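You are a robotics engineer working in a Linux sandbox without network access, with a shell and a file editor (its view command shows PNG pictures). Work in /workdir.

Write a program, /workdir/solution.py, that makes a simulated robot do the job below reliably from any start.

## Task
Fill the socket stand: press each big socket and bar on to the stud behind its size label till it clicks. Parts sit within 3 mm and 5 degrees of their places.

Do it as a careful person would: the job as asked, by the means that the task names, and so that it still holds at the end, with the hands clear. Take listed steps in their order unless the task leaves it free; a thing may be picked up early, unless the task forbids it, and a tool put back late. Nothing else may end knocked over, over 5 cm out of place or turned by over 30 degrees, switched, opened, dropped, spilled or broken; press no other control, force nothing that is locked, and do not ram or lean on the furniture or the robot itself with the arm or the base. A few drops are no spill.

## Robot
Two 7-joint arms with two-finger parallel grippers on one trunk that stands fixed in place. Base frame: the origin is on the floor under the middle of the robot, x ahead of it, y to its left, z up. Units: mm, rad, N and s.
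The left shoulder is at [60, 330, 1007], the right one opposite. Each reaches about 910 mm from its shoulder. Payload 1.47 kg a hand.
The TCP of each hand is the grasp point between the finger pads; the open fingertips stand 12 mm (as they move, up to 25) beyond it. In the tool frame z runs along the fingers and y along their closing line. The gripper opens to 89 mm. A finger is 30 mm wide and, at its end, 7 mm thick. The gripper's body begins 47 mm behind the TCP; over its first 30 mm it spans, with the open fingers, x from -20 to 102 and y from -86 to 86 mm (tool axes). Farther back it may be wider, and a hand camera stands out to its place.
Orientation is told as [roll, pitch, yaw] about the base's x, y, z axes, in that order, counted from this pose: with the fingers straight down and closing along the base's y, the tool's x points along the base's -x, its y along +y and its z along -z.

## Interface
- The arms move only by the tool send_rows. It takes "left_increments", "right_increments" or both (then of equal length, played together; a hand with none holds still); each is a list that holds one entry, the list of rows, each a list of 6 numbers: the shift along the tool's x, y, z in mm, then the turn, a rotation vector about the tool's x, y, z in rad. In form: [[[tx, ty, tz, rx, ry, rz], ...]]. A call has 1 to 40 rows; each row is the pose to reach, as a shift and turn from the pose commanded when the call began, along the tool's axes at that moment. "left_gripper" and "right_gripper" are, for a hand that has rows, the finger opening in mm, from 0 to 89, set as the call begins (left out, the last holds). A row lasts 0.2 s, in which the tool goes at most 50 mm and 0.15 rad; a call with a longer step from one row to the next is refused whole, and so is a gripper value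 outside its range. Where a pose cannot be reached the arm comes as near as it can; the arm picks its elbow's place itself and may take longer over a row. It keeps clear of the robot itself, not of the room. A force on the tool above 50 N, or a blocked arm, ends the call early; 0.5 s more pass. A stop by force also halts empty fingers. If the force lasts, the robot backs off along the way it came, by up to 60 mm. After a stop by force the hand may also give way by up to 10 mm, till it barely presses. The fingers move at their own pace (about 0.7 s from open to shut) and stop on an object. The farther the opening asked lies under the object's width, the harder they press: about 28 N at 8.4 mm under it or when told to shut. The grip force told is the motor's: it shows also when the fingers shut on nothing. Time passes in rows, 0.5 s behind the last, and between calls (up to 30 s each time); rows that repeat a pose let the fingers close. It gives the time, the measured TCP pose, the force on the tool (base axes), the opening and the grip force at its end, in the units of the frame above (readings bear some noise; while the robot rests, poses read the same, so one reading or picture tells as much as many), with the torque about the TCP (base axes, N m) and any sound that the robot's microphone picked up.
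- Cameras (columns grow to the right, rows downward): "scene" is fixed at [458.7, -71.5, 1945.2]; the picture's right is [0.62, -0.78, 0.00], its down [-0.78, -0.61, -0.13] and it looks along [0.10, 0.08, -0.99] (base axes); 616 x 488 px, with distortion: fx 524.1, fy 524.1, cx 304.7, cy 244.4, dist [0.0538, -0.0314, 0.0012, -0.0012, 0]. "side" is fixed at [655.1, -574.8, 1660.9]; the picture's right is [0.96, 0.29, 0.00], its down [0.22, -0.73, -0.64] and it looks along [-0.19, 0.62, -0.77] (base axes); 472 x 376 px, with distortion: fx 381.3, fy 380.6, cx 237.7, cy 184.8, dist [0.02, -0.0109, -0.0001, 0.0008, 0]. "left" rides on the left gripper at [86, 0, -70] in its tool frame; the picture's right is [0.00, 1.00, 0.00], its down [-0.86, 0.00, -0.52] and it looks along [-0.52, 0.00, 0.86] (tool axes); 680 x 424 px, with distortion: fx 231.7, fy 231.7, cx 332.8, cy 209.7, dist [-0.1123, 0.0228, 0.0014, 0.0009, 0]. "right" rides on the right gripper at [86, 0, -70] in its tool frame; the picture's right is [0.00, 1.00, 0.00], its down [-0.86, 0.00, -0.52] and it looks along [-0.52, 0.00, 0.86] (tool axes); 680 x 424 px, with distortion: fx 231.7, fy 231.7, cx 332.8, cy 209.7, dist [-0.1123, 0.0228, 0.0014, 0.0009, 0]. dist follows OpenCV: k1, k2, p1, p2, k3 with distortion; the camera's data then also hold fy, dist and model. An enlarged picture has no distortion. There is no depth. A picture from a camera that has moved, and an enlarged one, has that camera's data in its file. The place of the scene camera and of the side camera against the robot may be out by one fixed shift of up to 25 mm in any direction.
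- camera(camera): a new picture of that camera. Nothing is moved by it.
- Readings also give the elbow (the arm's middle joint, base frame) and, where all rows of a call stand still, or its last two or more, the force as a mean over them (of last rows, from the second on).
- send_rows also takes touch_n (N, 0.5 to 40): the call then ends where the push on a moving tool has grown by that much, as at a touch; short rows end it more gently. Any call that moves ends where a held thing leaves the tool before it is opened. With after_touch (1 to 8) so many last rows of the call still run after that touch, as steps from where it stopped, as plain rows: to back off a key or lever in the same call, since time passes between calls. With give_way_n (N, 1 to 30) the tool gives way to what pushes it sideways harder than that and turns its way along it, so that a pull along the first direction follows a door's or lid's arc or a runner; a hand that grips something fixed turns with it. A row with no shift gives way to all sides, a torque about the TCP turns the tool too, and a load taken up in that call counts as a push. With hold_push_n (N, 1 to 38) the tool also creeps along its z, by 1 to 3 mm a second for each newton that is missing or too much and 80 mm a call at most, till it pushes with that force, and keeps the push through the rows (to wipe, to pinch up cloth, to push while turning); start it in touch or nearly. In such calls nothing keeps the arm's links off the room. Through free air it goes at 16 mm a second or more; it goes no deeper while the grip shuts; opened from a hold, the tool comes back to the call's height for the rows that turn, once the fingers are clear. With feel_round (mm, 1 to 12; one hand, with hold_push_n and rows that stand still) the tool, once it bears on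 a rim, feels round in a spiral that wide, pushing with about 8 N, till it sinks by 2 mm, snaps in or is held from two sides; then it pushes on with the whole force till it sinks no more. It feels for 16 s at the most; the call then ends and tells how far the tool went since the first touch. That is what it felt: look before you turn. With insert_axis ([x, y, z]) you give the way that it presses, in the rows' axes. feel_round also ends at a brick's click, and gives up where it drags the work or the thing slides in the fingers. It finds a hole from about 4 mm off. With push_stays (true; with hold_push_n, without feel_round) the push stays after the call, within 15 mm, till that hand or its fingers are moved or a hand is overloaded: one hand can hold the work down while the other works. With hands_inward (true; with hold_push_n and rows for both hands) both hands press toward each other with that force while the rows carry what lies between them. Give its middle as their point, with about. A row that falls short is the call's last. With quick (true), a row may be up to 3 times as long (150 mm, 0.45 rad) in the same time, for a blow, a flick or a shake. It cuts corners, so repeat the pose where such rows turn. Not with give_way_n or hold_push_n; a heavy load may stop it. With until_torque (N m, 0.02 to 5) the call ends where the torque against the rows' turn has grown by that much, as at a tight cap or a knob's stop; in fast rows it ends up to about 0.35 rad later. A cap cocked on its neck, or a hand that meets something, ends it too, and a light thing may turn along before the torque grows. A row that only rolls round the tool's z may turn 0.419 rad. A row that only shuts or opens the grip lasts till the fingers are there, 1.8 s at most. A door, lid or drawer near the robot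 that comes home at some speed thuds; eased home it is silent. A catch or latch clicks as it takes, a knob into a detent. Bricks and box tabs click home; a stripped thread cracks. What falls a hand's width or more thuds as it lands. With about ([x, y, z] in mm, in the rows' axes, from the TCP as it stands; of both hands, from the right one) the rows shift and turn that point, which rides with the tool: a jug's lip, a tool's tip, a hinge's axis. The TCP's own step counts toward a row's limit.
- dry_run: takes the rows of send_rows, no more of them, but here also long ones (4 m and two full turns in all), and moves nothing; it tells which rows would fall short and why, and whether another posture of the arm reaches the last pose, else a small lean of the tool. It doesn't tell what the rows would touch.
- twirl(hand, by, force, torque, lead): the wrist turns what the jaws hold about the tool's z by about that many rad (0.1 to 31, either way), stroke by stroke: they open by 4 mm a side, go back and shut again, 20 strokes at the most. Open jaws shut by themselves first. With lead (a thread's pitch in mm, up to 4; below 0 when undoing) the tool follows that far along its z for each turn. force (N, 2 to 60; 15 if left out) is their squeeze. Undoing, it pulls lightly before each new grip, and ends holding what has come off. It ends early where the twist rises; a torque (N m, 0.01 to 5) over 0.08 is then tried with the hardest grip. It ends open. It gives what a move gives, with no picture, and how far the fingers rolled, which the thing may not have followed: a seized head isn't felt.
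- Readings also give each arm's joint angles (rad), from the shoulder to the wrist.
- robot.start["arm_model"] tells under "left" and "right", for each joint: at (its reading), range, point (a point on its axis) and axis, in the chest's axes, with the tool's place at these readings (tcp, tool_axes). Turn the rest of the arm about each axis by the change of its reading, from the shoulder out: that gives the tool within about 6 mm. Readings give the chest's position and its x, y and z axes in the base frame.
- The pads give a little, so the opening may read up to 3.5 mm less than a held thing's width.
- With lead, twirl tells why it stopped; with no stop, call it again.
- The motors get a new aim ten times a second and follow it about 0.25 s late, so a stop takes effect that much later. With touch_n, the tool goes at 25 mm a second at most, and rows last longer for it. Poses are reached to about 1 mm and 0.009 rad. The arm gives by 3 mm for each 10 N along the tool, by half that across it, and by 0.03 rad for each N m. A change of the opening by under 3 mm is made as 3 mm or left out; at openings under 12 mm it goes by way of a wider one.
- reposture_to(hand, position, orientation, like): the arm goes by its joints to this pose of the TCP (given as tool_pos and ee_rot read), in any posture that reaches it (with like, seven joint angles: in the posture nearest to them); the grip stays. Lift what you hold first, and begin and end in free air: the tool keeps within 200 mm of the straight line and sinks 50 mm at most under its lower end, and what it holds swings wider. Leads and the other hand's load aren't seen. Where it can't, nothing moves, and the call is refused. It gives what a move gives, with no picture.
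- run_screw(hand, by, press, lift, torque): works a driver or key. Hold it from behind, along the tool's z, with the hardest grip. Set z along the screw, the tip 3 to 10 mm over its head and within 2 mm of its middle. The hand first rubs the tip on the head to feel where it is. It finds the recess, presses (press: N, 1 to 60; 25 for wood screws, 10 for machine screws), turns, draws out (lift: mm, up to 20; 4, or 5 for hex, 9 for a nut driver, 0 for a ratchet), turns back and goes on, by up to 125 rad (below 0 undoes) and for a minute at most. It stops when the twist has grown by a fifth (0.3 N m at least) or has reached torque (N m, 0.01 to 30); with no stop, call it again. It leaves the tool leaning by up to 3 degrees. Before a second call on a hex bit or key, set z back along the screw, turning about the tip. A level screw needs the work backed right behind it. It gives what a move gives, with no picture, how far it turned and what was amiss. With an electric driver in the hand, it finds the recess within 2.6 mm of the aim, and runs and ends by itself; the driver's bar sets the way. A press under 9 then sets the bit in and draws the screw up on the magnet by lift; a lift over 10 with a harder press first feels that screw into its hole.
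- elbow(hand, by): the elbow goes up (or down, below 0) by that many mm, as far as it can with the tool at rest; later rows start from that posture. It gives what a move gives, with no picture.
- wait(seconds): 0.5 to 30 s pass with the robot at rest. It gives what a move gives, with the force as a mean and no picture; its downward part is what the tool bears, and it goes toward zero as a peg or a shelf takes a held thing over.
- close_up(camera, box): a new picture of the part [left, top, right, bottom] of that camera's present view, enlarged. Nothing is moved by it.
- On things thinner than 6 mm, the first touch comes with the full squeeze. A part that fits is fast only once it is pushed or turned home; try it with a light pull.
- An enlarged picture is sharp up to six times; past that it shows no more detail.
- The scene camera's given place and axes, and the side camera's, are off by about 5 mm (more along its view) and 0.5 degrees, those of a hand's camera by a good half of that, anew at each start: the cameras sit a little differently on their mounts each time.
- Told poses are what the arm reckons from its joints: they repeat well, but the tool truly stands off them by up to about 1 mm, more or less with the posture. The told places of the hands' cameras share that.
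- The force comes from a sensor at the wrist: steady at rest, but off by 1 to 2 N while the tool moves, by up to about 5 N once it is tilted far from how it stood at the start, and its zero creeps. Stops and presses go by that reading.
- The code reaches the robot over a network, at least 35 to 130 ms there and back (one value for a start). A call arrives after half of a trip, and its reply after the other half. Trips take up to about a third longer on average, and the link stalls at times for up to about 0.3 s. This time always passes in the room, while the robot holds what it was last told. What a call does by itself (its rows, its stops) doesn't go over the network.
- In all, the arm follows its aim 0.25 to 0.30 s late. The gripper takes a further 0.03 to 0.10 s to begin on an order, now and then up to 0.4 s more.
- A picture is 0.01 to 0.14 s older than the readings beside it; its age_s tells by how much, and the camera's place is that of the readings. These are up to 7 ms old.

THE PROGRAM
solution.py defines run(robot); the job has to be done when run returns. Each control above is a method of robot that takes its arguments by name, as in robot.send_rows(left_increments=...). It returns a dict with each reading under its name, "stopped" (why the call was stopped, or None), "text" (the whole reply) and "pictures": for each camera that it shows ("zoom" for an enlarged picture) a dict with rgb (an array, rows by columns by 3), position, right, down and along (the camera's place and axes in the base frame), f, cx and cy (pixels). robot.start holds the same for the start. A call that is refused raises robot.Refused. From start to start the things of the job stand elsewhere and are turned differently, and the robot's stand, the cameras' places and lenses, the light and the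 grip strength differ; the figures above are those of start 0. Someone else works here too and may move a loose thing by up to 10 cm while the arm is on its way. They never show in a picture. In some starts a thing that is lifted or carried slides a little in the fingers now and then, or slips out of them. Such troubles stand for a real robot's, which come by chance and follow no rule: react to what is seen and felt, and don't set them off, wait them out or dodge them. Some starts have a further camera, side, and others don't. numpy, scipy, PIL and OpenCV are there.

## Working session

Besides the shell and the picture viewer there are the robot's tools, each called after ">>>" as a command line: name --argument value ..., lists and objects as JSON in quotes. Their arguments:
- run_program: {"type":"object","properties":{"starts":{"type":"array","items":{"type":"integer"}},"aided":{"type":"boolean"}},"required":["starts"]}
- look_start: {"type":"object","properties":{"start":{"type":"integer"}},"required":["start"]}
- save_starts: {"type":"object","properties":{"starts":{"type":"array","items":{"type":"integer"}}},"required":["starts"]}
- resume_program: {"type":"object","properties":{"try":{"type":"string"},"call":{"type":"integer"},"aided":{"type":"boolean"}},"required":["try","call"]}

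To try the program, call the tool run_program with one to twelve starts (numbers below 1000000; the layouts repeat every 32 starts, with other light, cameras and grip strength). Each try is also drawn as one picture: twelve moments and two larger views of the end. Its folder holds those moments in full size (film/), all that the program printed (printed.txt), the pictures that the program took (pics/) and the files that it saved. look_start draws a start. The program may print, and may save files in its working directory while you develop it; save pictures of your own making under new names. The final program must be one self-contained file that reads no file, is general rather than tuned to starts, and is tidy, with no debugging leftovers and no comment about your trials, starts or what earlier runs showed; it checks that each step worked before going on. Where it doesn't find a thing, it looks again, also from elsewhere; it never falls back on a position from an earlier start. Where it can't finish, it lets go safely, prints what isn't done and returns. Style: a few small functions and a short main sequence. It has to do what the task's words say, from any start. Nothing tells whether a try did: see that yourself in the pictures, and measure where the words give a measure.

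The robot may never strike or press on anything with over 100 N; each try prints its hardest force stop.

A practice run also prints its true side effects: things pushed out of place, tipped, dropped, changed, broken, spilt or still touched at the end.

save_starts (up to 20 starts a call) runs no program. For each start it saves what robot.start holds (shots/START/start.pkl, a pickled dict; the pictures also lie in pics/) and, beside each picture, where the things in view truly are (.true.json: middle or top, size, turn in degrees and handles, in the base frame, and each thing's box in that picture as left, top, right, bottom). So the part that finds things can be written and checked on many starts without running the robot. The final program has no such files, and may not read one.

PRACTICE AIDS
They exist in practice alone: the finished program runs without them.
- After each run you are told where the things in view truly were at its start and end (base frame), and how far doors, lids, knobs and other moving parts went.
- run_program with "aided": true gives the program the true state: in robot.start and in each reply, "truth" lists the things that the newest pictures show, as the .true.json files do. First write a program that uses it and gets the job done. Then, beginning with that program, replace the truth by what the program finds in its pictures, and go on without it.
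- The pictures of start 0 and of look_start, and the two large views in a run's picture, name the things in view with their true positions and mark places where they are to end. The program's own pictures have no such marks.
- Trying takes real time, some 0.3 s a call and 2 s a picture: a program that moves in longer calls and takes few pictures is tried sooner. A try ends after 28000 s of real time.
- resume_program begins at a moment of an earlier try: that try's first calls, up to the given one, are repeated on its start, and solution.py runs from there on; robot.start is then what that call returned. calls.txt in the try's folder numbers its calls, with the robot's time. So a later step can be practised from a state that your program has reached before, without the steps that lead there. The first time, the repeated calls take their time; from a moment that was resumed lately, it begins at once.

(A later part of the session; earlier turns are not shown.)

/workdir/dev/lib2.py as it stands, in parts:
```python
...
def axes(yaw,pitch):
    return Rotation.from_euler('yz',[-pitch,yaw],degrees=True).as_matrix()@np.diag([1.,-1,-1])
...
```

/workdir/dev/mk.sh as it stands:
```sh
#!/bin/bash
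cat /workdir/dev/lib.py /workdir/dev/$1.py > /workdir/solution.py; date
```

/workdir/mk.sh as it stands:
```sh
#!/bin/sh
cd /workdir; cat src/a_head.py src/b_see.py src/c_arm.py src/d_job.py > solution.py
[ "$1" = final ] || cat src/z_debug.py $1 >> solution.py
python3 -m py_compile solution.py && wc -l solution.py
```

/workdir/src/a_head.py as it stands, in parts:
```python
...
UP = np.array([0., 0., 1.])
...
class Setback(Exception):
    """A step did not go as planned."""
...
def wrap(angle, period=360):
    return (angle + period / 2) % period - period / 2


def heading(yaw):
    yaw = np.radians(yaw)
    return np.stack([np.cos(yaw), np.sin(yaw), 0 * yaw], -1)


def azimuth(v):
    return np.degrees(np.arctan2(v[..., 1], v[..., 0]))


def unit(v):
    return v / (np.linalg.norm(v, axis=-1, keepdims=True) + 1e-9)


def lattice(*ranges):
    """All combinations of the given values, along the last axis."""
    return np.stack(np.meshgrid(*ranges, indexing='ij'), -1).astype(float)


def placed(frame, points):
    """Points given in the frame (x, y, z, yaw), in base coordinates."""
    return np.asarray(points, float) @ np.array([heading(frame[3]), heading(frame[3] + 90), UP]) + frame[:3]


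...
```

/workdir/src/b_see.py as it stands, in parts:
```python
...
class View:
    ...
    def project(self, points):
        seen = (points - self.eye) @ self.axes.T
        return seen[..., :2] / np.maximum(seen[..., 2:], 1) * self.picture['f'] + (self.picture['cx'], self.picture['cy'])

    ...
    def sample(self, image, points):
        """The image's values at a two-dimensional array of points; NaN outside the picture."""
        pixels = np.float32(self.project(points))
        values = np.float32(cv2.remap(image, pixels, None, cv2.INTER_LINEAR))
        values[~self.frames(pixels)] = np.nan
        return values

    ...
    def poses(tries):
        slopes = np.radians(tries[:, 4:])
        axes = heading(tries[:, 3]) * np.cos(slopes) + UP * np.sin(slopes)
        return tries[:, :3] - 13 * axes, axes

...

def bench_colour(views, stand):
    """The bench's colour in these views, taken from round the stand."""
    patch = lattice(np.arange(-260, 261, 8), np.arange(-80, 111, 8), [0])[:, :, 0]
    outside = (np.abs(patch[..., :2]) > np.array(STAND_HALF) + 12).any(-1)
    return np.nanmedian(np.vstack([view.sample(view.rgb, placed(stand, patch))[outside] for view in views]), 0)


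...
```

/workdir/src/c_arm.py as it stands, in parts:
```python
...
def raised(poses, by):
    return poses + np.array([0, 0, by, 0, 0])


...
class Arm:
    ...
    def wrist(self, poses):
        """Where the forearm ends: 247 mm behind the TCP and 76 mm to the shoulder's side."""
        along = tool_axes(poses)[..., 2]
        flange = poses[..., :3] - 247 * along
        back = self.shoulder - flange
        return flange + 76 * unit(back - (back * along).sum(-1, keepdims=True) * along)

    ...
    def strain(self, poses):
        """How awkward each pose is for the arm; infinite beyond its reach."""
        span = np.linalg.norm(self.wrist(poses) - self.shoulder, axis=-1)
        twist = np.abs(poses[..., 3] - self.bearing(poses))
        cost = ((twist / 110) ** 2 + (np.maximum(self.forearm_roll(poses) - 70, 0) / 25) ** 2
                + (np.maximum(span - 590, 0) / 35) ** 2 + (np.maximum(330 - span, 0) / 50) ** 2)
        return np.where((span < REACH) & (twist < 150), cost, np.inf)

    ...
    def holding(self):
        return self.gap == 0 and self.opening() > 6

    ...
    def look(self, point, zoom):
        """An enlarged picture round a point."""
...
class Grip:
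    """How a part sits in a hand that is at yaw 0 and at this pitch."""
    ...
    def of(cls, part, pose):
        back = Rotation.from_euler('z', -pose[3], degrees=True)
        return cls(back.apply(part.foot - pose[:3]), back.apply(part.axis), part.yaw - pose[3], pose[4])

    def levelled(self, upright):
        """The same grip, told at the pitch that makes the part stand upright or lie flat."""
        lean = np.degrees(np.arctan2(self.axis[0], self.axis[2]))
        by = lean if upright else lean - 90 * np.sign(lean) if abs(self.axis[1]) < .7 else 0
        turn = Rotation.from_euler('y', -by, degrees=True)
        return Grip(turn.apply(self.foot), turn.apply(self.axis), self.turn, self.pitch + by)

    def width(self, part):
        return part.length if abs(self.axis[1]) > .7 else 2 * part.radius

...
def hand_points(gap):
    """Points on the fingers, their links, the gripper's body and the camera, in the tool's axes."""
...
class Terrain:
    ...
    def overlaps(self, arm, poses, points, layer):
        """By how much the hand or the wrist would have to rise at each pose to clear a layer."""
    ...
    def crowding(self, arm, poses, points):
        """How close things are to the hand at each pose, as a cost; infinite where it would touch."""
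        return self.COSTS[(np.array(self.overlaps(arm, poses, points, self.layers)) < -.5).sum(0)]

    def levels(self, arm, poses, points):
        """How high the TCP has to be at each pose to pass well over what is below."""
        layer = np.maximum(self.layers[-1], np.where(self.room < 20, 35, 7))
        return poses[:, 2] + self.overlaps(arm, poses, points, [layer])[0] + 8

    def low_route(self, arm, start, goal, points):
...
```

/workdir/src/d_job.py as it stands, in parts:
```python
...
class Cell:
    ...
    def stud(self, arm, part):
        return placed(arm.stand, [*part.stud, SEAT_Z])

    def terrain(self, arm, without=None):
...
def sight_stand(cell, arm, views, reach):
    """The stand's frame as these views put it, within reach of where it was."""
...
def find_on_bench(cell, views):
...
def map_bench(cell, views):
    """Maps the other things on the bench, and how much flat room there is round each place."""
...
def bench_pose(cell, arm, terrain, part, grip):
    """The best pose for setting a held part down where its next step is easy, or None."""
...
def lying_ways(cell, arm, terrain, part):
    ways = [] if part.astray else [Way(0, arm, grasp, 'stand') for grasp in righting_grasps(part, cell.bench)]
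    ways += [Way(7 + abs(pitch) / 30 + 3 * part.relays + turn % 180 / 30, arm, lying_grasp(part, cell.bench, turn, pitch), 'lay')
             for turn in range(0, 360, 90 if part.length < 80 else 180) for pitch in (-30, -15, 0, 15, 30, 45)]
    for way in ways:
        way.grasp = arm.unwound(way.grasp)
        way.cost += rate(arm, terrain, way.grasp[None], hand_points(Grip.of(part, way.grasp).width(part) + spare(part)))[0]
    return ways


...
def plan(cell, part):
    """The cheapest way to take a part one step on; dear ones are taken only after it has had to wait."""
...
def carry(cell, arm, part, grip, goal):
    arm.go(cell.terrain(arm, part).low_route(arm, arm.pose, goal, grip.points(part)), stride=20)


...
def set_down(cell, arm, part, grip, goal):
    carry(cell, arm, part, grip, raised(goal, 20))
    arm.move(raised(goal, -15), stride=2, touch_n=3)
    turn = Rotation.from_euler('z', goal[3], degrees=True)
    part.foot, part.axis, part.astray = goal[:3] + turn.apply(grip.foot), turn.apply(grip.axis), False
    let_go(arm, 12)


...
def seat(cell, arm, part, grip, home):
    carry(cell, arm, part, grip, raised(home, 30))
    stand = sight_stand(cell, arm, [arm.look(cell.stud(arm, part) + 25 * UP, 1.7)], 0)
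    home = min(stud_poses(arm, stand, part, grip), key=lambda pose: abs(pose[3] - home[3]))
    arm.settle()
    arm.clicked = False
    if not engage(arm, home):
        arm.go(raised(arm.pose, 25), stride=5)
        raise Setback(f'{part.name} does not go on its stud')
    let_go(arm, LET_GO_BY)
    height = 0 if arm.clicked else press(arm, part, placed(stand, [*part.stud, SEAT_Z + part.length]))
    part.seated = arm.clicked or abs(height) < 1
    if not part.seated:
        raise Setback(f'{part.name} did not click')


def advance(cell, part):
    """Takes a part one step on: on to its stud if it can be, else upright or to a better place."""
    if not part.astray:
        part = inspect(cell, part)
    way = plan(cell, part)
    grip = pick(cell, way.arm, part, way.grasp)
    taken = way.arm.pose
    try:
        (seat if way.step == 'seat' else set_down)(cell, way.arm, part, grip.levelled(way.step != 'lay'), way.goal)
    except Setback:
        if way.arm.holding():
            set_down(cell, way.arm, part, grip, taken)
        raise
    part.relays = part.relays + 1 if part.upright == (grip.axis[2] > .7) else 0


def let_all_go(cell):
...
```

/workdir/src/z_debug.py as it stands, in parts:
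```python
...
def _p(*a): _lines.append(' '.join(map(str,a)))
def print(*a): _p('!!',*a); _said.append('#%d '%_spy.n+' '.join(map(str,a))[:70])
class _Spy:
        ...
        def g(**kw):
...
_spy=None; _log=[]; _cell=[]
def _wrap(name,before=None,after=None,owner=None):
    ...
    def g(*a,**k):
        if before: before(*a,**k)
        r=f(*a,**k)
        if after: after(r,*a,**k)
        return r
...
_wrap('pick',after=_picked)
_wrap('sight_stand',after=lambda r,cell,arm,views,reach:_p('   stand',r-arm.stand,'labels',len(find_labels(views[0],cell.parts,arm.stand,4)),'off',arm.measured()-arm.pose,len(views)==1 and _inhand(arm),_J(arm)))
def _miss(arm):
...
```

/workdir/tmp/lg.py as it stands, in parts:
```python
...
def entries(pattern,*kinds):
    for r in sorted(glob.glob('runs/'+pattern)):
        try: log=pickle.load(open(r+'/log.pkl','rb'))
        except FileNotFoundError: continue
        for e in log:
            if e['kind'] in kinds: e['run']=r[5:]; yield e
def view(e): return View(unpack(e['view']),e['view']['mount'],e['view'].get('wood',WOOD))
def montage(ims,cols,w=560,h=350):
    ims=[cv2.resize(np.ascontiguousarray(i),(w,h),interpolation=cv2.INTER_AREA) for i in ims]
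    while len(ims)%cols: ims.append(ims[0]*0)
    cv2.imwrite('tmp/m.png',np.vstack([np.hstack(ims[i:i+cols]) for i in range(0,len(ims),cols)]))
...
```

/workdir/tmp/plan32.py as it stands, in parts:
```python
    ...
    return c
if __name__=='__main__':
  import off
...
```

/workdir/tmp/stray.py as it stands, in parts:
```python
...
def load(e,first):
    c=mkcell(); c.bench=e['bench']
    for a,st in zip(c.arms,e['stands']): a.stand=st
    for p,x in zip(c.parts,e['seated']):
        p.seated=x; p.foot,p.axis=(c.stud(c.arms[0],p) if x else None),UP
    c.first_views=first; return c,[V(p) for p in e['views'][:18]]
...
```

View /workdir/tmp/m.png

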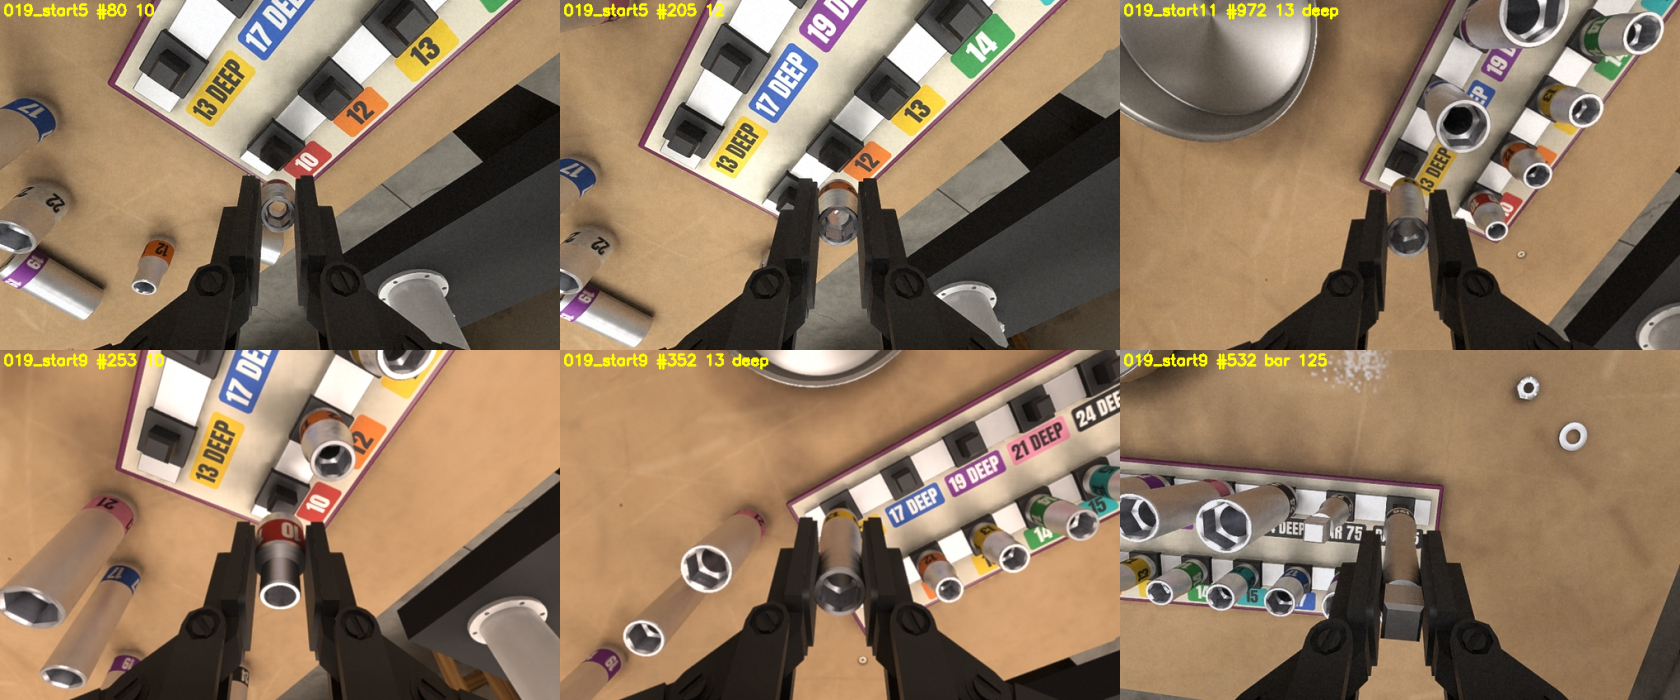

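```bash
cd /workdir; cat > tmp/hand.py <<'EOF'
import sys; sys.path.insert(0,'tmp'); from lg import *
def cases(pats=('015_*','017_*','019_*','02*')):
    for pat in pats:
        for e in entries(pat,'seat'):
            if not e.get('grip') or e['part'] not in e['truth']: continue
            p=PARTS[e['part']]; g=Grip(**e['grip']).levelled(True); m=e['pose']
            foot=placed(m[:4],g.foot); axis=placed([0,0,0,m[3]],g.axis); t=e['truth'][p.name]
            err=(np.array(t['centre'])-foot-axis*p.length/2)@np.array([heading(m[3]),heading(m[3]+90),UP]).T
            yield e,p,foot,axis,err,t['tilt']
def crop(v,p,foot,axis):
    im=v.rgb[...,::-1].copy(); ring=heading(np.arange(0,360,30))
    for s,r in((p.length,p.rim),):
        for q in v.project(foot+s*axis+r*ring): cv2.circle(im,tuple(np.int32(q)),1,(0,0,255),-1)
    for q in v.project(foot+20*axis+p.radius*heading(azimuth(v.eye-foot)+np.arange(-60,61,20))): cv2.circle(im,tuple(np.int32(q)),1,(0,255,0),-1)
    x,y=np.int32(v.project(foot+p.length*axis)); return cv2.copyMakeBorder(im,400,400,400,400,0)[y+250:y+460,x+325:x+475].copy()
if __name__=='__main__':
    C=list(cases()); print(len(C)); C.sort(key=lambda c:-np.abs(c[4]).max()); rng=np.random.default_rng(0)
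    ims=[]
    for e,p,foot,axis,err,tilt in C[:12]+[C[i] for i in rng.choice(np.arange(12,len(C)),36,replace=False)]:
        im=crop(view(e),p,foot,axis); cv2.putText(im,'%s %d %d t%d'%(p.name,err[0],err[2],tilt),(2,12),0,.4,(0,255,255),1); ims.append(im)
    montage(ims,12,150,210)
EOF
python3 tmp/hand.py
```

```text
261
```

View /workdir/tmp/m.png

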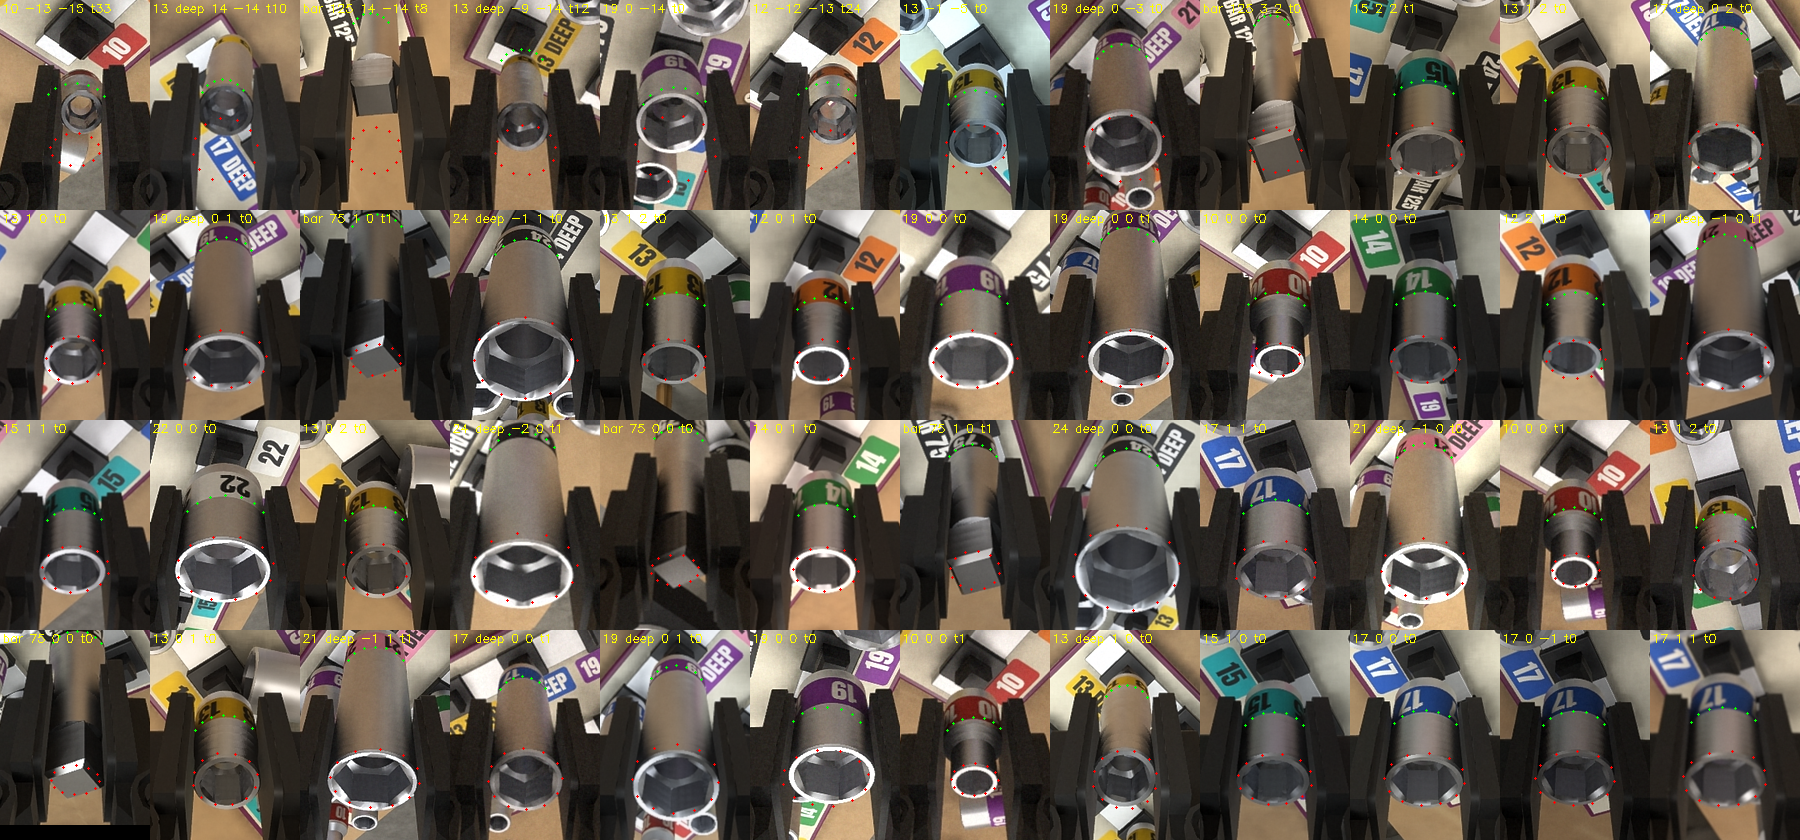

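```bash
cd /workdir; cat > tmp/hand2.py <<'EOF'
import sys; sys.path.insert(0,'tmp'); from hand import *
def slide(view, part, foot, yaw, w=.5, pw=.5):
    angles = np.arange(0, 360, 7.5)
    radii = part.rim / (np.cos(np.radians(wrap(angles - yaw, 90))) if part.is_bar else 1 + 0*angles)
    shifts = lattice(np.arange(-1.5, 1.6, .5), np.arange(-1.5, 1.6, .5), np.arange(-24, 6, .5)).reshape(-1, 1, 3)
    rim = foot + part.length * UP + shifts
    inside, outside = (np.log(view.sample(view.rgb, rim + (radii + grow)[:, None] * heading(angles)) + 30) for grow in (-w, w))
    fit = (np.nan_to_num(np.abs(inside - outside).max(2)) ** pw).mean(1)
    z=shifts[:,0,2]; best=z[fit.argmax()]
    return best, fit.max(), fit[np.abs(z-best)>5].max(), fit[np.abs(z)<5].max()
if __name__=='__main__':
  C=[(view(c[0]),)+c for c in cases()]
  for w,pw in ((.5,.5),(.4,.25),(.7,.25),(.7,.5)):
    R=[]
    for v,e,p,foot,axis,err,tilt in C:
        r=slide(v,p,foot,e['pose'][3]+e['grip']['turn'],w,pw); R.append((r[0]-err[2],r[2]/r[1],err[2]))
        if abs(r[0]-err[2])>4 or err[2]<-6: print('   ',e['run'],e['n'],p.name,err,tilt,np.array(r[:1]),'%.2f %.2f'%(r[2]/r[1],r[3]/r[1]))
    R=np.array(R); ok=R[:,2]>-6; print(w,pw,'err pct',np.percentile(R[ok,0],[0,2,50,98,100]),'ratio',100*np.percentile(R[ok,1],[50,90,98,100]))
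EOF
python3 tmp/hand2.py
```

```text
    015_start1 232 15 [1.5 0.3 0.7] 0 [-16.5] 0.97 0.97
    015_start1 270 17 [1.1 0.3 1.3] 0 [-19.] 0.91 0.91
    015_start1 604 bar 75 [0.8 0.  1.1] 0 [-13.] 0.99 0.99
    015_start2 152 17 [0.5 0.9 1.5] 0 [-14.5] 0.91 0.91
    015_start3 97 12 [ 2.2 -0.2  1.5] 0 [-3.] 0.79 1.00
    015_start4 219 17 [1.7 0.7 0.7] 0 [-15.5] 0.87 0.87
    015_start4 321 13 deep [ 0.6 -0.5  1.3] 0 [-4.5] 0.87 1.00
    015_start4 491 bar 75 [0.7 0.2 0.5] 0 [-14.5] 0.96 0.96
    015_start5 215 17 [ 0.6 -1.1  0.5] 0 [-17.] 0.91 0.91
    015_start5 653 13 deep [ 1.  -1.   0.7] 0 [-3.5] 0.86 1.00
    015_start7 75 10 [ 0.  -0.4  1.7] 0 [-3.] 0.78 1.00
    015_start7 205 17 [ 0.7 -0.2 -0.5] 0 [-15.5] 0.86 0.86
    015_start7 613 bar 125 [ 0.2 -0.4 -0.9] 0 [5.5] 1.00 1.00
    017_start10 199 15 [ 0.4 -0.5  0.5] 0 [-16.] 0.99 0.99
    017_start11 233 17 [1.5 0.3 1. ] 0 [-15.5] 0.97 0.97
    017_start3 124 15 [-1.2  1.1 -1. ] 0 [-15.] 0.92 0.92
    017_start3 145 17 [-0.6  1.5 -0.6] 0 [-15.5] 0.89 0.89
    017_start5 158 15 [-0.2 -0.7 -0.1] 0 [-16.5] 1.00 1.00
    017_start5 179 17 [-0.4 -0.3 -0.5] 0 [-16.5] 0.89 0.89
    017_start8 172 17 [0.7 0.  0.9] 0 [-16.] 0.88 0.88
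    017_start9 590 17 [ 2.3 -0.7  1.9] 0 [-16.] 0.87 0.87
    019_start1 303 15 [ 1.2 -0.2  1.2] 0 [-16.5] 0.90 0.90
    019_start1 343 17 [ 1.1 -0.3  1.5] 0 [-19.] 0.94 0.94
    019_start1 515 bar 125 [-1.3  0.3  1.4] 0 [-3.5] 0.97 1.00
    019_start11 210 15 [1.9 0.6 0.8] 0 [-15.5] 0.99 0.99
    019_start11 234 17 [1.  0.3 0.5] 0 [-16.5] 0.94 0.94
    019_start11 483 19 [  0.8   0.  -14.1] 0 [-15.5] 0.58 0.56
    019_start11 508 13 deep [ 14.9  -0.7 -14.6] 10 [-23.5] 0.96 0.91
    019_start11 972 13 deep [ -9.2  -0.9 -14.2] 12 [-15.5] 0.81 0.72
    019_start2 169 17 [1.8 1.2 1.8] 0 [-15.] 0.94 0.94
    019_start2 583 13 deep [ 0.3 -0.2  1.8] 0 [-4.] 0.80 1.00
    019_start2 757 bar 125 [ 14.4  -2.2 -14.7] 8 [-22.5] 0.92 0.92
    019_start5 80 10 [-13.8   0.7 -15.2] 33 [-15.5] 0.87 0.78
    019_start5 205 12 [-12.1  -0.2 -13.3] 24 [-24.] 0.76 0.60
    019_start5 390 17 [-0.4 -0.6  0.6] 0 [-19.] 0.88 0.88
    019_start7 86 10 [ 0.5 -0.4  1.2] 0 [-3.] 0.72 1.00
    019_start7 186 17 [ 0.7 -0.5 -1.2] 0 [-17.] 0.87 0.87
    019_start9 311 17 [ 1.8 -0.4  1.4] 0 [-16.5] 0.87 0.87
    019_start9 352 13 deep [-1.1 -0.   1.1] 0 [-3.] 0.86 1.00
    019_start9 510 bar 75 [ 1.1 -0.4  2. ] 0 [-2.] 0.90 1.00
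    019_start9 532 bar 125 [ 0.9 -0.2  1.5] 0 [-3.5] 0.79 1.00
0.5 0.5 err pct [-20.5 -17.6  -1.2   1.1   6.4] ratio [ 70.7  89.4  98.7 100. ]
    015_start1 270 17 [1.1 0.3 1.3] 0 [-19.] 0.96 0.96
    015_start2 152 17 [0.5 0.9 1.5] 0 [-14.5] 0.96 0.96
    015_start4 219 17 [1.7 0.7 0.7] 0 [-15.5] 0.93 0.93
    015_start4 321 13 deep [ 0.6 -0.5  1.3] 0 [-4.5] 0.90 1.00
    015_start5 215 17 [ 0.6 -1.1  0.5] 0 [-16.] 0.97 0.97
    015_start5 653 13 deep [ 1.  -1.   0.7] 0 [-3.5] 0.89 1.00
    015_start7 75 10 [ 0.  -0.4  1.7] 0 [-3.] 0.84 1.00
    015_start7 205 17 [ 0.7 -0.2 -0.5] 0 [-15.5] 0.93 0.93
    017_start11 233 17 [1.5 0.3 1. ] 0 [-16.] 0.99 0.99
    017_start3 124 15 [-1.2  1.1 -1. ] 0 [-15.] 0.97 0.97
    017_start3 145 17 [-0.6  1.5 -0.6] 0 [-15.5] 0.93 0.93
    017_start5 179 17 [-0.4 -0.3 -0.5] 0 [-17.5] 0.94 0.94
    017_start8 172 17 [0.7 0.  0.9] 0 [-16.] 0.93 0.93
    017_start9 590 17 [ 2.3 -0.7  1.9] 0 [-16.] 0.93 0.93
    019_start1 303 15 [ 1.2 -0.2  1.2] 0 [-16.5] 0.97 0.97
    019_start1 343 17 [ 1.1 -0.3  1.5] 0 [-19.] 0.98 0.98
    019_start1 515 bar 125 [-1.3  0.3  1.4] 0 [-3.5] 0.96 1.00
    019_start11 234 17 [1.  0.3 0.5] 0 [-14.5] 0.97 0.97
    019_start11 483 19 [  0.8   0.  -14.1] 0 [-15.5] 0.70 0.70
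    019_start11 508 13 deep [ 14.9  -0.7 -14.6] 10 [-23.] 1.00 0.95
    019_start11 972 13 deep [ -9.2  -0.9 -14.2] 12 [-15.5] 0.91 0.82
    019_start2 169 17 [1.8 1.2 1.8] 0 [-15.] 0.99 0.99
    019_start2 583 13 deep [ 0.3 -0.2  1.8] 0 [-4.] 0.84 1.00
    019_start2 757 bar 125 [ 14.4  -2.2 -14.7] 8 [-23.5] 0.93 0.93
    019_start5 80 10 [-13.8   0.7 -15.2] 33 [-15.5] 0.93 0.87
    019_start5 205 12 [-12.1  -0.2 -13.3] 24 [-24.] 0.88 0.76
    019_start5 390 17 [-0.4 -0.6  0.6] 0 [-18.] 0.95 0.95
    019_start5 550 13 deep [ 1.3 -0.8  0. ] 0 [-4.] 0.91 1.00
    019_start7 186 17 [ 0.7 -0.5 -1.2] 0 [-17.] 0.94 0.94
    019_start7 695 bar 125 [ 0.6  0.3 -0.3] 0 [-23.] 0.97 0.91
    019_start9 311 17 [ 1.8 -0.4  1.4] 0 [-16.5] 0.93 0.93
    019_start9 510 bar 75 [ 1.1 -0.4  2. ] 0 [-2.] 0.89 1.00
    019_start9 532 bar 125 [ 0.9 -0.2  1.5] 0 [-3.5] 0.86 1.00
0.4 0.25 err pct [-22.7 -17.9  -1.1   1.2   3.1] ratio [81.3 93.5 98.1 99.2]
    015_start1 232 15 [1.5 0.3 0.7] 0 [-19.5] 0.99 0.99
    015_start1 270 17 [1.1 0.3 1.3] 0 [-19.] 0.98 0.98
    015_start1 604 bar 75 [0.8 0.  1.1] 0 [-13.] 0.98 0.98
    015_start2 152 17 [0.5 0.9 1.5] 0 [-14.5] 0.93 0.93
    015_start2 396 13 deep [ 0.  -0.   0.3] 0 [-6.5] 0.98 0.99
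    015_start3 97 12 [ 2.2 -0.2  1.5] 0 [-3.] 0.88 1.00
    015_start4 219 17 [1.7 0.7 0.7] 0 [-15.5] 0.93 0.93
    015_start4 321 13 deep [ 0.6 -0.5  1.3] 0 [-6.] 0.98 1.00
    015_start4 491 bar 75 [0.7 0.2 0.5] 0 [-15.] 0.96 0.96
    015_start5 215 17 [ 0.6 -1.1  0.5] 0 [-16.5] 0.96 0.96
    015_start5 653 13 deep [ 1.  -1.   0.7] 0 [-4.] 0.97 1.00
    015_start7 75 10 [ 0.  -0.4  1.7] 0 [-2.5] 0.84 1.00
    015_start7 205 17 [ 0.7 -0.2 -0.5] 0 [-16.5] 0.97 0.97
    015_start7 613 bar 125 [ 0.2 -0.4 -0.9] 0 [5.5] 0.99 0.99
    017_start10 88 10 [ 1.9  1.5 -0.8] 0 [-5.] 0.84 0.99
    017_start10 199 15 [ 0.4 -0.5  0.5] 0 [-16.] 0.96 0.96
    017_start11 210 15 [2.  0.9 0.9] 0 [-15.5] 0.97 0.97
    017_start11 233 17 [1.5 0.3 1. ] 0 [-16.] 0.98 0.98
    017_start3 124 15 [-1.2  1.1 -1. ] 0 [-15.] 0.96 0.96
    017_start3 145 17 [-0.6  1.5 -0.6] 0 [-16.] 0.95 0.95
    017_start5 179 17 [-0.4 -0.3 -0.5] 0 [-15.5] 0.94 0.94
    017_start5 331 13 deep [ 0.8 -1.1  0.2] 0 [-4.5] 0.95 1.00
    017_start8 151 15 [ 1.2 -0.2 -0.3] 0 [-16.] 0.99 0.99
    017_start8 172 17 [0.7 0.  0.9] 0 [-16.5] 0.95 0.95
    017_start9 590 17 [ 2.3 -0.7  1.9] 0 [-16.] 0.96 0.96
    019_start1 303 15 [ 1.2 -0.2  1.2] 0 [-16.5] 0.96 0.96
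    019_start1 343 17 [ 1.1 -0.3  1.5] 0 [-19.] 1.00 1.00
    019_start11 163 13 [0.8 0.9 1.7] 0 [-3.5] 0.99 1.00
    019_start11 210 15 [1.9 0.6 0.8] 0 [-15.5] 0.97 0.97
    019_start11 234 17 [1.  0.3 0.5] 0 [-16.] 0.98 0.98
    019_start11 483 19 [  0.8   0.  -14.1] 0 [-16.] 0.80 0.75
    019_start11 508 13 deep [ 14.9  -0.7 -14.6] 10 [-19.] 0.96 0.96
    019_start11 972 13 deep [ -9.2  -0.9 -14.2] 12 [-16.] 0.92 0.85
    019_start2 169 17 [1.8 1.2 1.8] 0 [-15.] 0.99 0.99
    019_start2 583 13 deep [ 0.3 -0.2  1.8] 0 [-6.] 0.98 0.99
    019_start2 757 bar 125 [ 14.4  -2.2 -14.7] 8 [-3.] 0.99 1.00
    019_start5 80 10 [-13.8   0.7 -15.2] 33 [-15.5] 0.92 0.89
    019_start5 205 12 [-12.1  -0.2 -13.3] 24 [-24.] 0.89 0.78
    019_start5 365 15 [ 0.4 -1.   1.1] 0 [-16.5] 1.00 1.00
    019_start5 390 17 [-0.4 -0.6  0.6] 0 [-19.] 0.96 0.96
    019_start5 550 13 deep [ 1.3 -0.8  0. ] 0 [-5.5] 0.98 0.99
    019_start7 186 17 [ 0.7 -0.5 -1.2] 0 [-17.] 0.96 0.96
    019_start7 695 bar 125 [ 0.6  0.3 -0.3] 0 [-23.5] 0.98 0.86
    019_start9 311 17 [ 1.8 -0.4  1.4] 0 [-15.] 0.96 0.96
    019_start9 532 bar 125 [ 0.9 -0.2  1.5] 0 [-3.5] 0.90 1.00
0.7 0.25 err pct [-23.2 -17.9  -1.1   1.8   6.4] ratio [ 86.   96.9  98.7 100. ]
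    015_start1 232 15 [1.5 0.3 0.7] 0 [-17.] 0.94 0.94
    015_start1 270 17 [1.1 0.3 1.3] 0 [-19.] 0.93 0.93
    015_start1 604 bar 75 [0.8 0.  1.1] 0 [-13.] 0.96 0.96
    015_start2 152 17 [0.5 0.9 1.5] 0 [-14.5] 0.88 0.87
    015_start2 396 13 deep [ 0.  -0.   0.3] 0 [-6.5] 0.97 0.98
    015_start3 97 12 [ 2.2 -0.2  1.5] 0 [-3.] 0.81 1.00
    015_start4 219 17 [1.7 0.7 0.7] 0 [-15.5] 0.87 0.87
    015_start4 321 13 deep [ 0.6 -0.5  1.3] 0 [-6.] 0.97 0.99
    015_start4 491 bar 75 [0.7 0.2 0.5] 0 [-15.] 0.91 0.91
    015_start5 215 17 [ 0.6 -1.1  0.5] 0 [-16.5] 0.90 0.90
    015_start5 653 13 deep [ 1.  -1.   0.7] 0 [-4.] 0.94 1.00
    015_start7 75 10 [ 0.  -0.4  1.7] 0 [-2.5] 0.73 1.00
    015_start7 205 17 [ 0.7 -0.2 -0.5] 0 [-15.5] 0.92 0.92
    015_start7 613 bar 125 [ 0.2 -0.4 -0.9] 0 [5.5] 0.94 0.98
    017_start10 88 10 [ 1.9  1.5 -0.8] 0 [-5.] 0.71 0.99
    017_start10 199 15 [ 0.4 -0.5  0.5] 0 [-16.] 0.94 0.94
    017_start11 210 15 [2.  0.9 0.9] 0 [-15.5] 0.94 0.94
    017_start11 233 17 [1.5 0.3 1. ] 0 [-16.] 0.95 0.95
    017_start3 124 15 [-1.2  1.1 -1. ] 0 [-15.] 0.92 0.92
    017_start3 145 17 [-0.6  1.5 -0.6] 0 [-16.] 0.92 0.92
    017_start3 453 bar 125 [-2.   0.6 -1.1] 0 [5.] 0.97 1.00
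    017_start5 179 17 [-0.4 -0.3 -0.5] 0 [-15.5] 0.89 0.89
    017_start5 331 13 deep [ 0.8 -1.1  0.2] 0 [-4.5] 0.90 1.00
    017_start8 151 15 [ 1.2 -0.2 -0.3] 0 [-16.] 0.97 0.97
    017_start8 172 17 [0.7 0.  0.9] 0 [-16.5] 0.90 0.90
    017_start9 590 17 [ 2.3 -0.7  1.9] 0 [-16.] 0.92 0.92
    019_start1 303 15 [ 1.2 -0.2  1.2] 0 [-16.5] 0.89 0.89
    019_start1 343 17 [ 1.1 -0.3  1.5] 0 [-19.] 0.98 0.98
    019_start11 163 13 [0.8 0.9 1.7] 0 [-3.5] 0.96 1.00
    019_start11 210 15 [1.9 0.6 0.8] 0 [-15.5] 0.94 0.93
    019_start11 234 17 [1.  0.3 0.5] 0 [-16.] 0.95 0.95
    019_start11 483 19 [  0.8   0.  -14.1] 0 [-16.] 0.70 0.61
    019_start11 508 13 deep [ 14.9  -0.7 -14.6] 10 [-21.5] 0.96 0.92
    019_start11 972 13 deep [ -9.2  -0.9 -14.2] 12 [-16.] 0.84 0.78
    019_start2 169 17 [1.8 1.2 1.8] 0 [-15.] 0.96 0.95
    019_start2 583 13 deep [ 0.3 -0.2  1.8] 0 [-6.] 0.97 0.98
    019_start2 757 bar 125 [ 14.4  -2.2 -14.7] 8 [-4.] 0.97 1.00
    019_start5 80 10 [-13.8   0.7 -15.2] 33 [-15.5] 0.85 0.79
    019_start5 205 12 [-12.1  -0.2 -13.3] 24 [-24.] 0.77 0.62
    019_start5 365 15 [ 0.4 -1.   1.1] 0 [-16.5] 0.99 0.99
    019_start5 390 17 [-0.4 -0.6  0.6] 0 [-19.] 0.91 0.91
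    019_start5 550 13 deep [ 1.3 -0.8  0. ] 0 [-5.5] 0.96 0.99
    019_start7 186 17 [ 0.7 -0.5 -1.2] 0 [-17.] 0.92 0.92
    019_start9 311 17 [ 1.8 -0.4  1.4] 0 [-16.] 0.92 0.91
    019_start9 532 bar 125 [ 0.9 -0.2  1.5] 0 [-3.5] 0.82 1.00
0.7 0.5 err pct [-20.5 -17.7  -1.1   2.1   6.4] ratio [75.2 93.7 98.  99.2]
```

```bash
cd /workdir; python3 - <<'EOF'
p='src/c_arm.py'; s=open(p).read()
s=s.replace("""        layer = np.maximum(self.layers[-1], np.where(self.room < 20, 35, 7))
        return poses[:, 2] + self.overlaps(arm, poses, points, [layer])[0] + 8
""","""        layer = np.maximum(self.layers[-1], np.where(self.room < 20, 25, 13))
        return poses[:, 2] + self.overlaps(arm, poses, points, [layer])[0] + 15
""")
open(p,'w').write(s)
p='src/b_see.py'; s=open(p).read()
s=s.replace('''def bench_colour(''','''def slide(before, after, part):
    """How far an upright part, seen first where it was taken, has sunk in the fingers, and how sure that is."""
    def pattern(view, points):
        image = cv2.GaussianBlur(np.log(np.nan_to_num(view.sample(view.rgb, points)) + 30), None, 1)
        strength = np.hypot(*np.gradient(image, axis=(0, 1))).max(2).ravel() ** .5
        return unit(strength - strength.mean())

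    patch = lattice(np.arange(-part.rim - 1, part.rim + 12, .4), np.arange(-.7 * part.rim, .7 * part.rim, .4), [part.length])
    patch = placed([*part.foot, azimuth(before.eye - part.foot)], patch[:, :, 0])
    carried = (patch - before.eye) @ before.axes.T @ after.axes + after.eye
    depths = np.arange(-8, 25, .5)
    fit = np.array([pattern(after, carried - depth * UP) for depth in depths]) @ pattern(before, patch)
    return depths[fit.argmax()], fit.max()


def bench_colour(''')
open(p,'w').write(s)
p='src/d_job.py'; s=open(p).read()
s=s.replace('''    carry(cell, arm, part, grip, raised(home, 30))
    stand = sight_stand(cell, arm, [arm.look(cell.stud(arm, part) + 25 * UP, 1.7)], 0)
''','''    before = arm.look(part.foot, 1.7)
    carry(cell, arm, part, grip, raised(home, 35))
    view = arm.look(cell.stud(arm, part) + 25 * UP, 1.7)
    sunk, sure = slide(before, view, part)
    if not -3 < sunk < 8:
        raise Setback(f'{part.name} has slid in the fingers')
    stand = sight_stand(cell, arm, [view], 0)
    grip = replace(grip, foot=grip.foot - max(sunk, 0) * UP)
''')
s=s.replace('''    taken = way.arm.pose
    try:
        (seat if way.step == 'seat' else set_down)(cell, way.arm, part, grip.levelled(way.step != 'lay'), way.goal)
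    except Setback:
        if way.arm.holding():
            set_down(cell, way.arm, part, grip, taken)
        raise
''','''    try:
        (seat if way.step == 'seat' else set_down)(cell, way.arm, part, grip.levelled(way.step != 'lay'), way.goal)
    except Setback:
        if way.arm.holding():
            goal = bench_pose(cell, way.arm, cell.terrain(way.arm, part), part, grip)
            set_down(cell, way.arm, part, grip, way.grasp if goal is None else goal)
        raise
''')
s=s.replace("carry(cell, arm, part, grip, raised(goal, 20))","carry(cell, arm, part, grip, raised(goal, 25))")
open(p,'w').write(s)
p='src/z_debug.py'; s=open(p).read()
s=s.replace("_wrap('sight_stand'","""def _slid(r,b,a,part): _p('   slide',np.array(r[:1]),'%.2f'%r[1]); _log.append(dict(kind='slide',n=_spy.n,foot=part.foot,part=part.name,r=r))
_wrap('slide',after=_slid)
_wrap('sight_stand'""")
open(p,'w').write(s)
EOF
./mk.sh; grep -n "13 deep" runs/019_start11/dbg.txt | tail -12 | cut -c1-160; grep -n "truth\] \(bar 125\|12\|15\|22\|24 deep\|19\) " runs/019_start{1,2,7,11}/dbg.txt | cut -c1-170 | head -5; grep -A8 "gap 0.0 stopped" runs/019_start{1,2,7,11}/dbg.txt | grep "gap 0.0\|survey\|SURVEY" | cut -c1-150
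```

```text
1365 solution.py
405:   seen 13 deep [927.1 323.3 910. ] lying -74 err [ 0.5  0.2 -1. ] yaw -16.0 tilt 90
406:   BLOCKED 13 deep
407:== 13 deep #1054 t=1656 
408:   seen 13 deep [926.9 323.2 910. ] lying -74 err [ 0.5  0.2 -1. ] yaw -16.0 tilt 90
409:   BLOCKED 13 deep
413:survey #1106 t=1721: 13 deep(L);
416:survey #1154 t=1783: 13 deep(L);
419:survey #1202 t=1846: 13 deep(L);
422:survey #1246 t=1904: 13 deep(L);
425:survey #1295 t=1968: 13 deep(L);
426:!! Not on their studs: ['13 deep']
427:VERDICT 13 deep [280. 126. -48.] t90
runs/019_start2/dbg.txt:278:   [truth] 15 moved [630.0, -61.0, 919.0] -> [626.0, -55.0, 919.0] tilt 0 yaw -20.0->-28.0 (call 755)
runs/019_start1/dbg.txt:      #186 [684.7 162.9 963.6] F [ 0.2  0.2 -0.5] gap 0.0 stopped in row 11 (left hand): the held thing left the tool; the com
runs/019_start1/dbg.txt-survey #233 t=358: 15(L); 17(L); 19; 22; 13 deep; 17 deep; 19 deep; 21 deep; 24 deep; bar 75; bar 125;
runs/019_start2/dbg.txt:      #110 [630.3 -70.9 977. ] F [0.  0.  0.4] gap 0.0 stopped in row 13 (right hand): the held thing left the tool; the comma
runs/019_start2/dbg.txt-survey #156 t=229: 10(L); 12(L); 13(L); 15(L); 17; 19; 22; 13 deep; 17 deep; 19 deep; 21 deep; 24 deep; bar 75(L); bar 125;
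runs/019_start2/dbg.txt:      #215 [546.1 313.6 975.1] F [-0.7 -0.4  0.7] gap 0.0 stopped in row 7 (left hand): the held thing left the tool; the comm
runs/019_start2/dbg.txt-survey #264 t=392: 10(L); 12(L); 13(L); 15(L); 22; 13 deep; 17 deep; 19 deep; 21 deep; 24 deep; bar 75(L); bar 125;
runs/019_start2/dbg.txt:      #375 [501.9 271.5 979.9] F [-0.5  0.1  0.7] gap 0.0 stopped in row 17 (left hand): the held thing left the tool; the com
runs/019_start2/dbg.txt-survey #419 t=628: 12; 13(L); 15(L); 13 deep; 17 deep; 19 deep; 21 deep; 24 deep; bar 75(L); bar 125;
runs/019_start2/dbg.txt:      #519 [631.5 -47.1 990.6] F [ 0.9 -0.3  0. ] gap 0.0 stopped in row 15 (right hand): the held thing left the tool; the co
runs/019_start2/dbg.txt-survey #568 t=869: 15; 13 deep; 17 deep; 19 deep; 21 deep; 24 deep; bar 75(L); bar 125;
runs/019_start7/dbg.txt:      #421 [ 630.8   96.3 1019.5] F [-0.7  0.4 -0.4] gap 0.0 stopped in row 13 (left hand): the held thing left the tool; the 
runs/019_start7/dbg.txt-survey #471 t=761: 17 deep(L); 24 deep; bar 75(L); bar 125;
runs/019_start7/dbg.txt:      #609 [ 562.1  -25.5 1064. ] F [-0.3 -1.1  0. ] gap 0.0 stopped in row 12 (right hand): the held thing left the tool; the
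runs/019_start7/dbg.txt-survey #654 t=1041: bar 125(L);
runs/019_start11/dbg.txt:      #104 [521.1 323.6 970.1] F [ 0.1 -0.2  0.4] gap 0.0 stopped in row 6 (left hand): the held thing left the tool; the com
runs/019_start11/dbg.txt-survey #149 t=226: 12(L); 13; 14; 15; 17; 19(L); 22; 13 deep; 17 deep; 19 deep; 21 deep; 24 deep; bar 75; bar 125;
runs/019_start11/dbg.txt:      #257 [520.9 157.8 971.3] F [0.6 0.1 0.1] gap 0.0 stopped in row 13 (left hand): the held thing left the tool; the comma
runs/019_start11/dbg.txt-survey #312 t=482: 12(L); 19(L); 22; 13 deep; 17 deep; 19 deep; 21 deep; 24 deep; bar 75; bar 125;
runs/019_start11/dbg.txt:      #346 [564.  427.4 949.2] F [ 0.2 -0.2 -0.2] gap 0.0 stopped in row 18 (left hand): the held thing left the tool; the co
runs/019_start11/dbg.txt-survey #391 t=606: 12(L); 19(L); 13 deep; 17 deep; 19 deep; 21 deep; 24 deep; bar 75; bar 125;
runs/019_start11/dbg.txt:      #427 [533.7 256.3 981.4] F [ 0.2  0.1 -0.1] gap 0.0 stopped in row 8 (left hand): the held thing left the tool; the com
runs/019_start11/dbg.txt-survey #472 t=733: 12(L); 19; 13 deep; 17 deep; 19 deep; 21 deep; 24 deep; bar 75; bar 125;
runs/019_start11/dbg.txt:      #840 [ 581.9  127.5 1002.1] F [ 0.5 -0.6  0.8] gap 0.0 stopped in row 8 (left hand): the held thing left the tool; the 
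runs/019_start11/dbg.txt-survey #886 t=1391: 12(L); 13 deep(L);
```

```bash
cd /workdir; sed -i 's/for pitch in (-30, -15, 0, 15, 30, 45)\]/for pitch in range(-30, 61, 15)]/' src/d_job.py; ./mk.sh; cat > tmp/blk.py <<'EOF'
import sys; sys.path.insert(0,'tmp'); from stray import *
for pat in sys.argv[1:]:
    pat,n,name=pat.split(':')
    for e in entries(pat,'survey'):
        if str(e['n'])!=n: continue
        c,views=load(e,None); off.find_on_bench(c,views); off.map_bench(c,views); p=[p for p in c.parts if p.name==name][0]; print(pat,name,p.foot,p.axis*100,e['truth'][name]['centre'])
        for arm in c.arms:
            T=c.terrain(arm,p)
            for w in sorted((lying_ways if not p.upright else upright_ways)(c,arm,T,p),key=lambda w:np.linalg.norm(arm.wrist(w.grasp)-arm.shoulder))[:5]:
                print('  ',arm.side,w.step,w.grasp,'cost %.1f strain %.1f span %.0f'%(w.cost,arm.strain(w.grasp),np.linalg.norm(arm.wrist(w.grasp)-arm.shoulder)),T.crowding(arm,w.grasp[None],hand_points(Grip.of(p,w.grasp).width(p)+7)))
        p.setbacks=6
        try: w=plan(c,p); print('  PLAN',w.step,w.grasp,w.goal,w.cost)
        except Blocked: print('  blocked')
EOF
grep "^survey" runs/018_start15/dbg.txt | cut -c1-120 | tail -4; python3 tmp/blk.py "019_start11:1106:13 deep"
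```

```text
1365 solution.py
survey #1596 t=2744: 14?; 17; 22?; 13 deep(L); 21 deep(L);
survey #1649 t=2823: 14?; 17; 22?; 13 deep(L); 21 deep(L);
survey #1701 t=2901: 14?; 17; 22?; 13 deep(L); 21 deep(L);
survey #1808 t=3078: 14?; 22?; 13 deep(L); 21 deep(L);
019_start11 13 deep [927.8 323.4 910. ] [ 28.8 -95.8   0. ] [937.0, 286.0, 911.0]
   left lay [918.4 280.4 922.3  16.7  60. ] cost inf strain 0.9 span 616 [inf]
   left lay [926.2 282.8 923.2  16.7  45. ] cost inf strain inf span 649 [0.]
   left lay [931.9 284.5 922.6  16.7  30. ] cost inf strain inf span 697 [0.]
   left lay [ 931.9  284.5  922.6 -163.3  -30. ] cost inf strain inf span 697 [0.]
   left lay [936.2 285.8 920.5  16.7  15. ] cost inf strain inf span 756 [0.]
   right lay [918.4 280.4 922.3  16.7  60. ] cost inf strain inf span 808 [inf]
   right lay [926.2 282.8 923.2  16.7  45. ] cost inf strain inf span 841 [0.]
   right lay [931.9 284.5 922.6 196.7 -30. ] cost inf strain inf span 888 [0.]
   right lay [931.9 284.5 922.6  16.7  30. ] cost inf strain inf span 888 [0.]
   right lay [936.2 285.8 920.5  16.7  15. ] cost inf strain inf span 946 [0.]
  blocked
```

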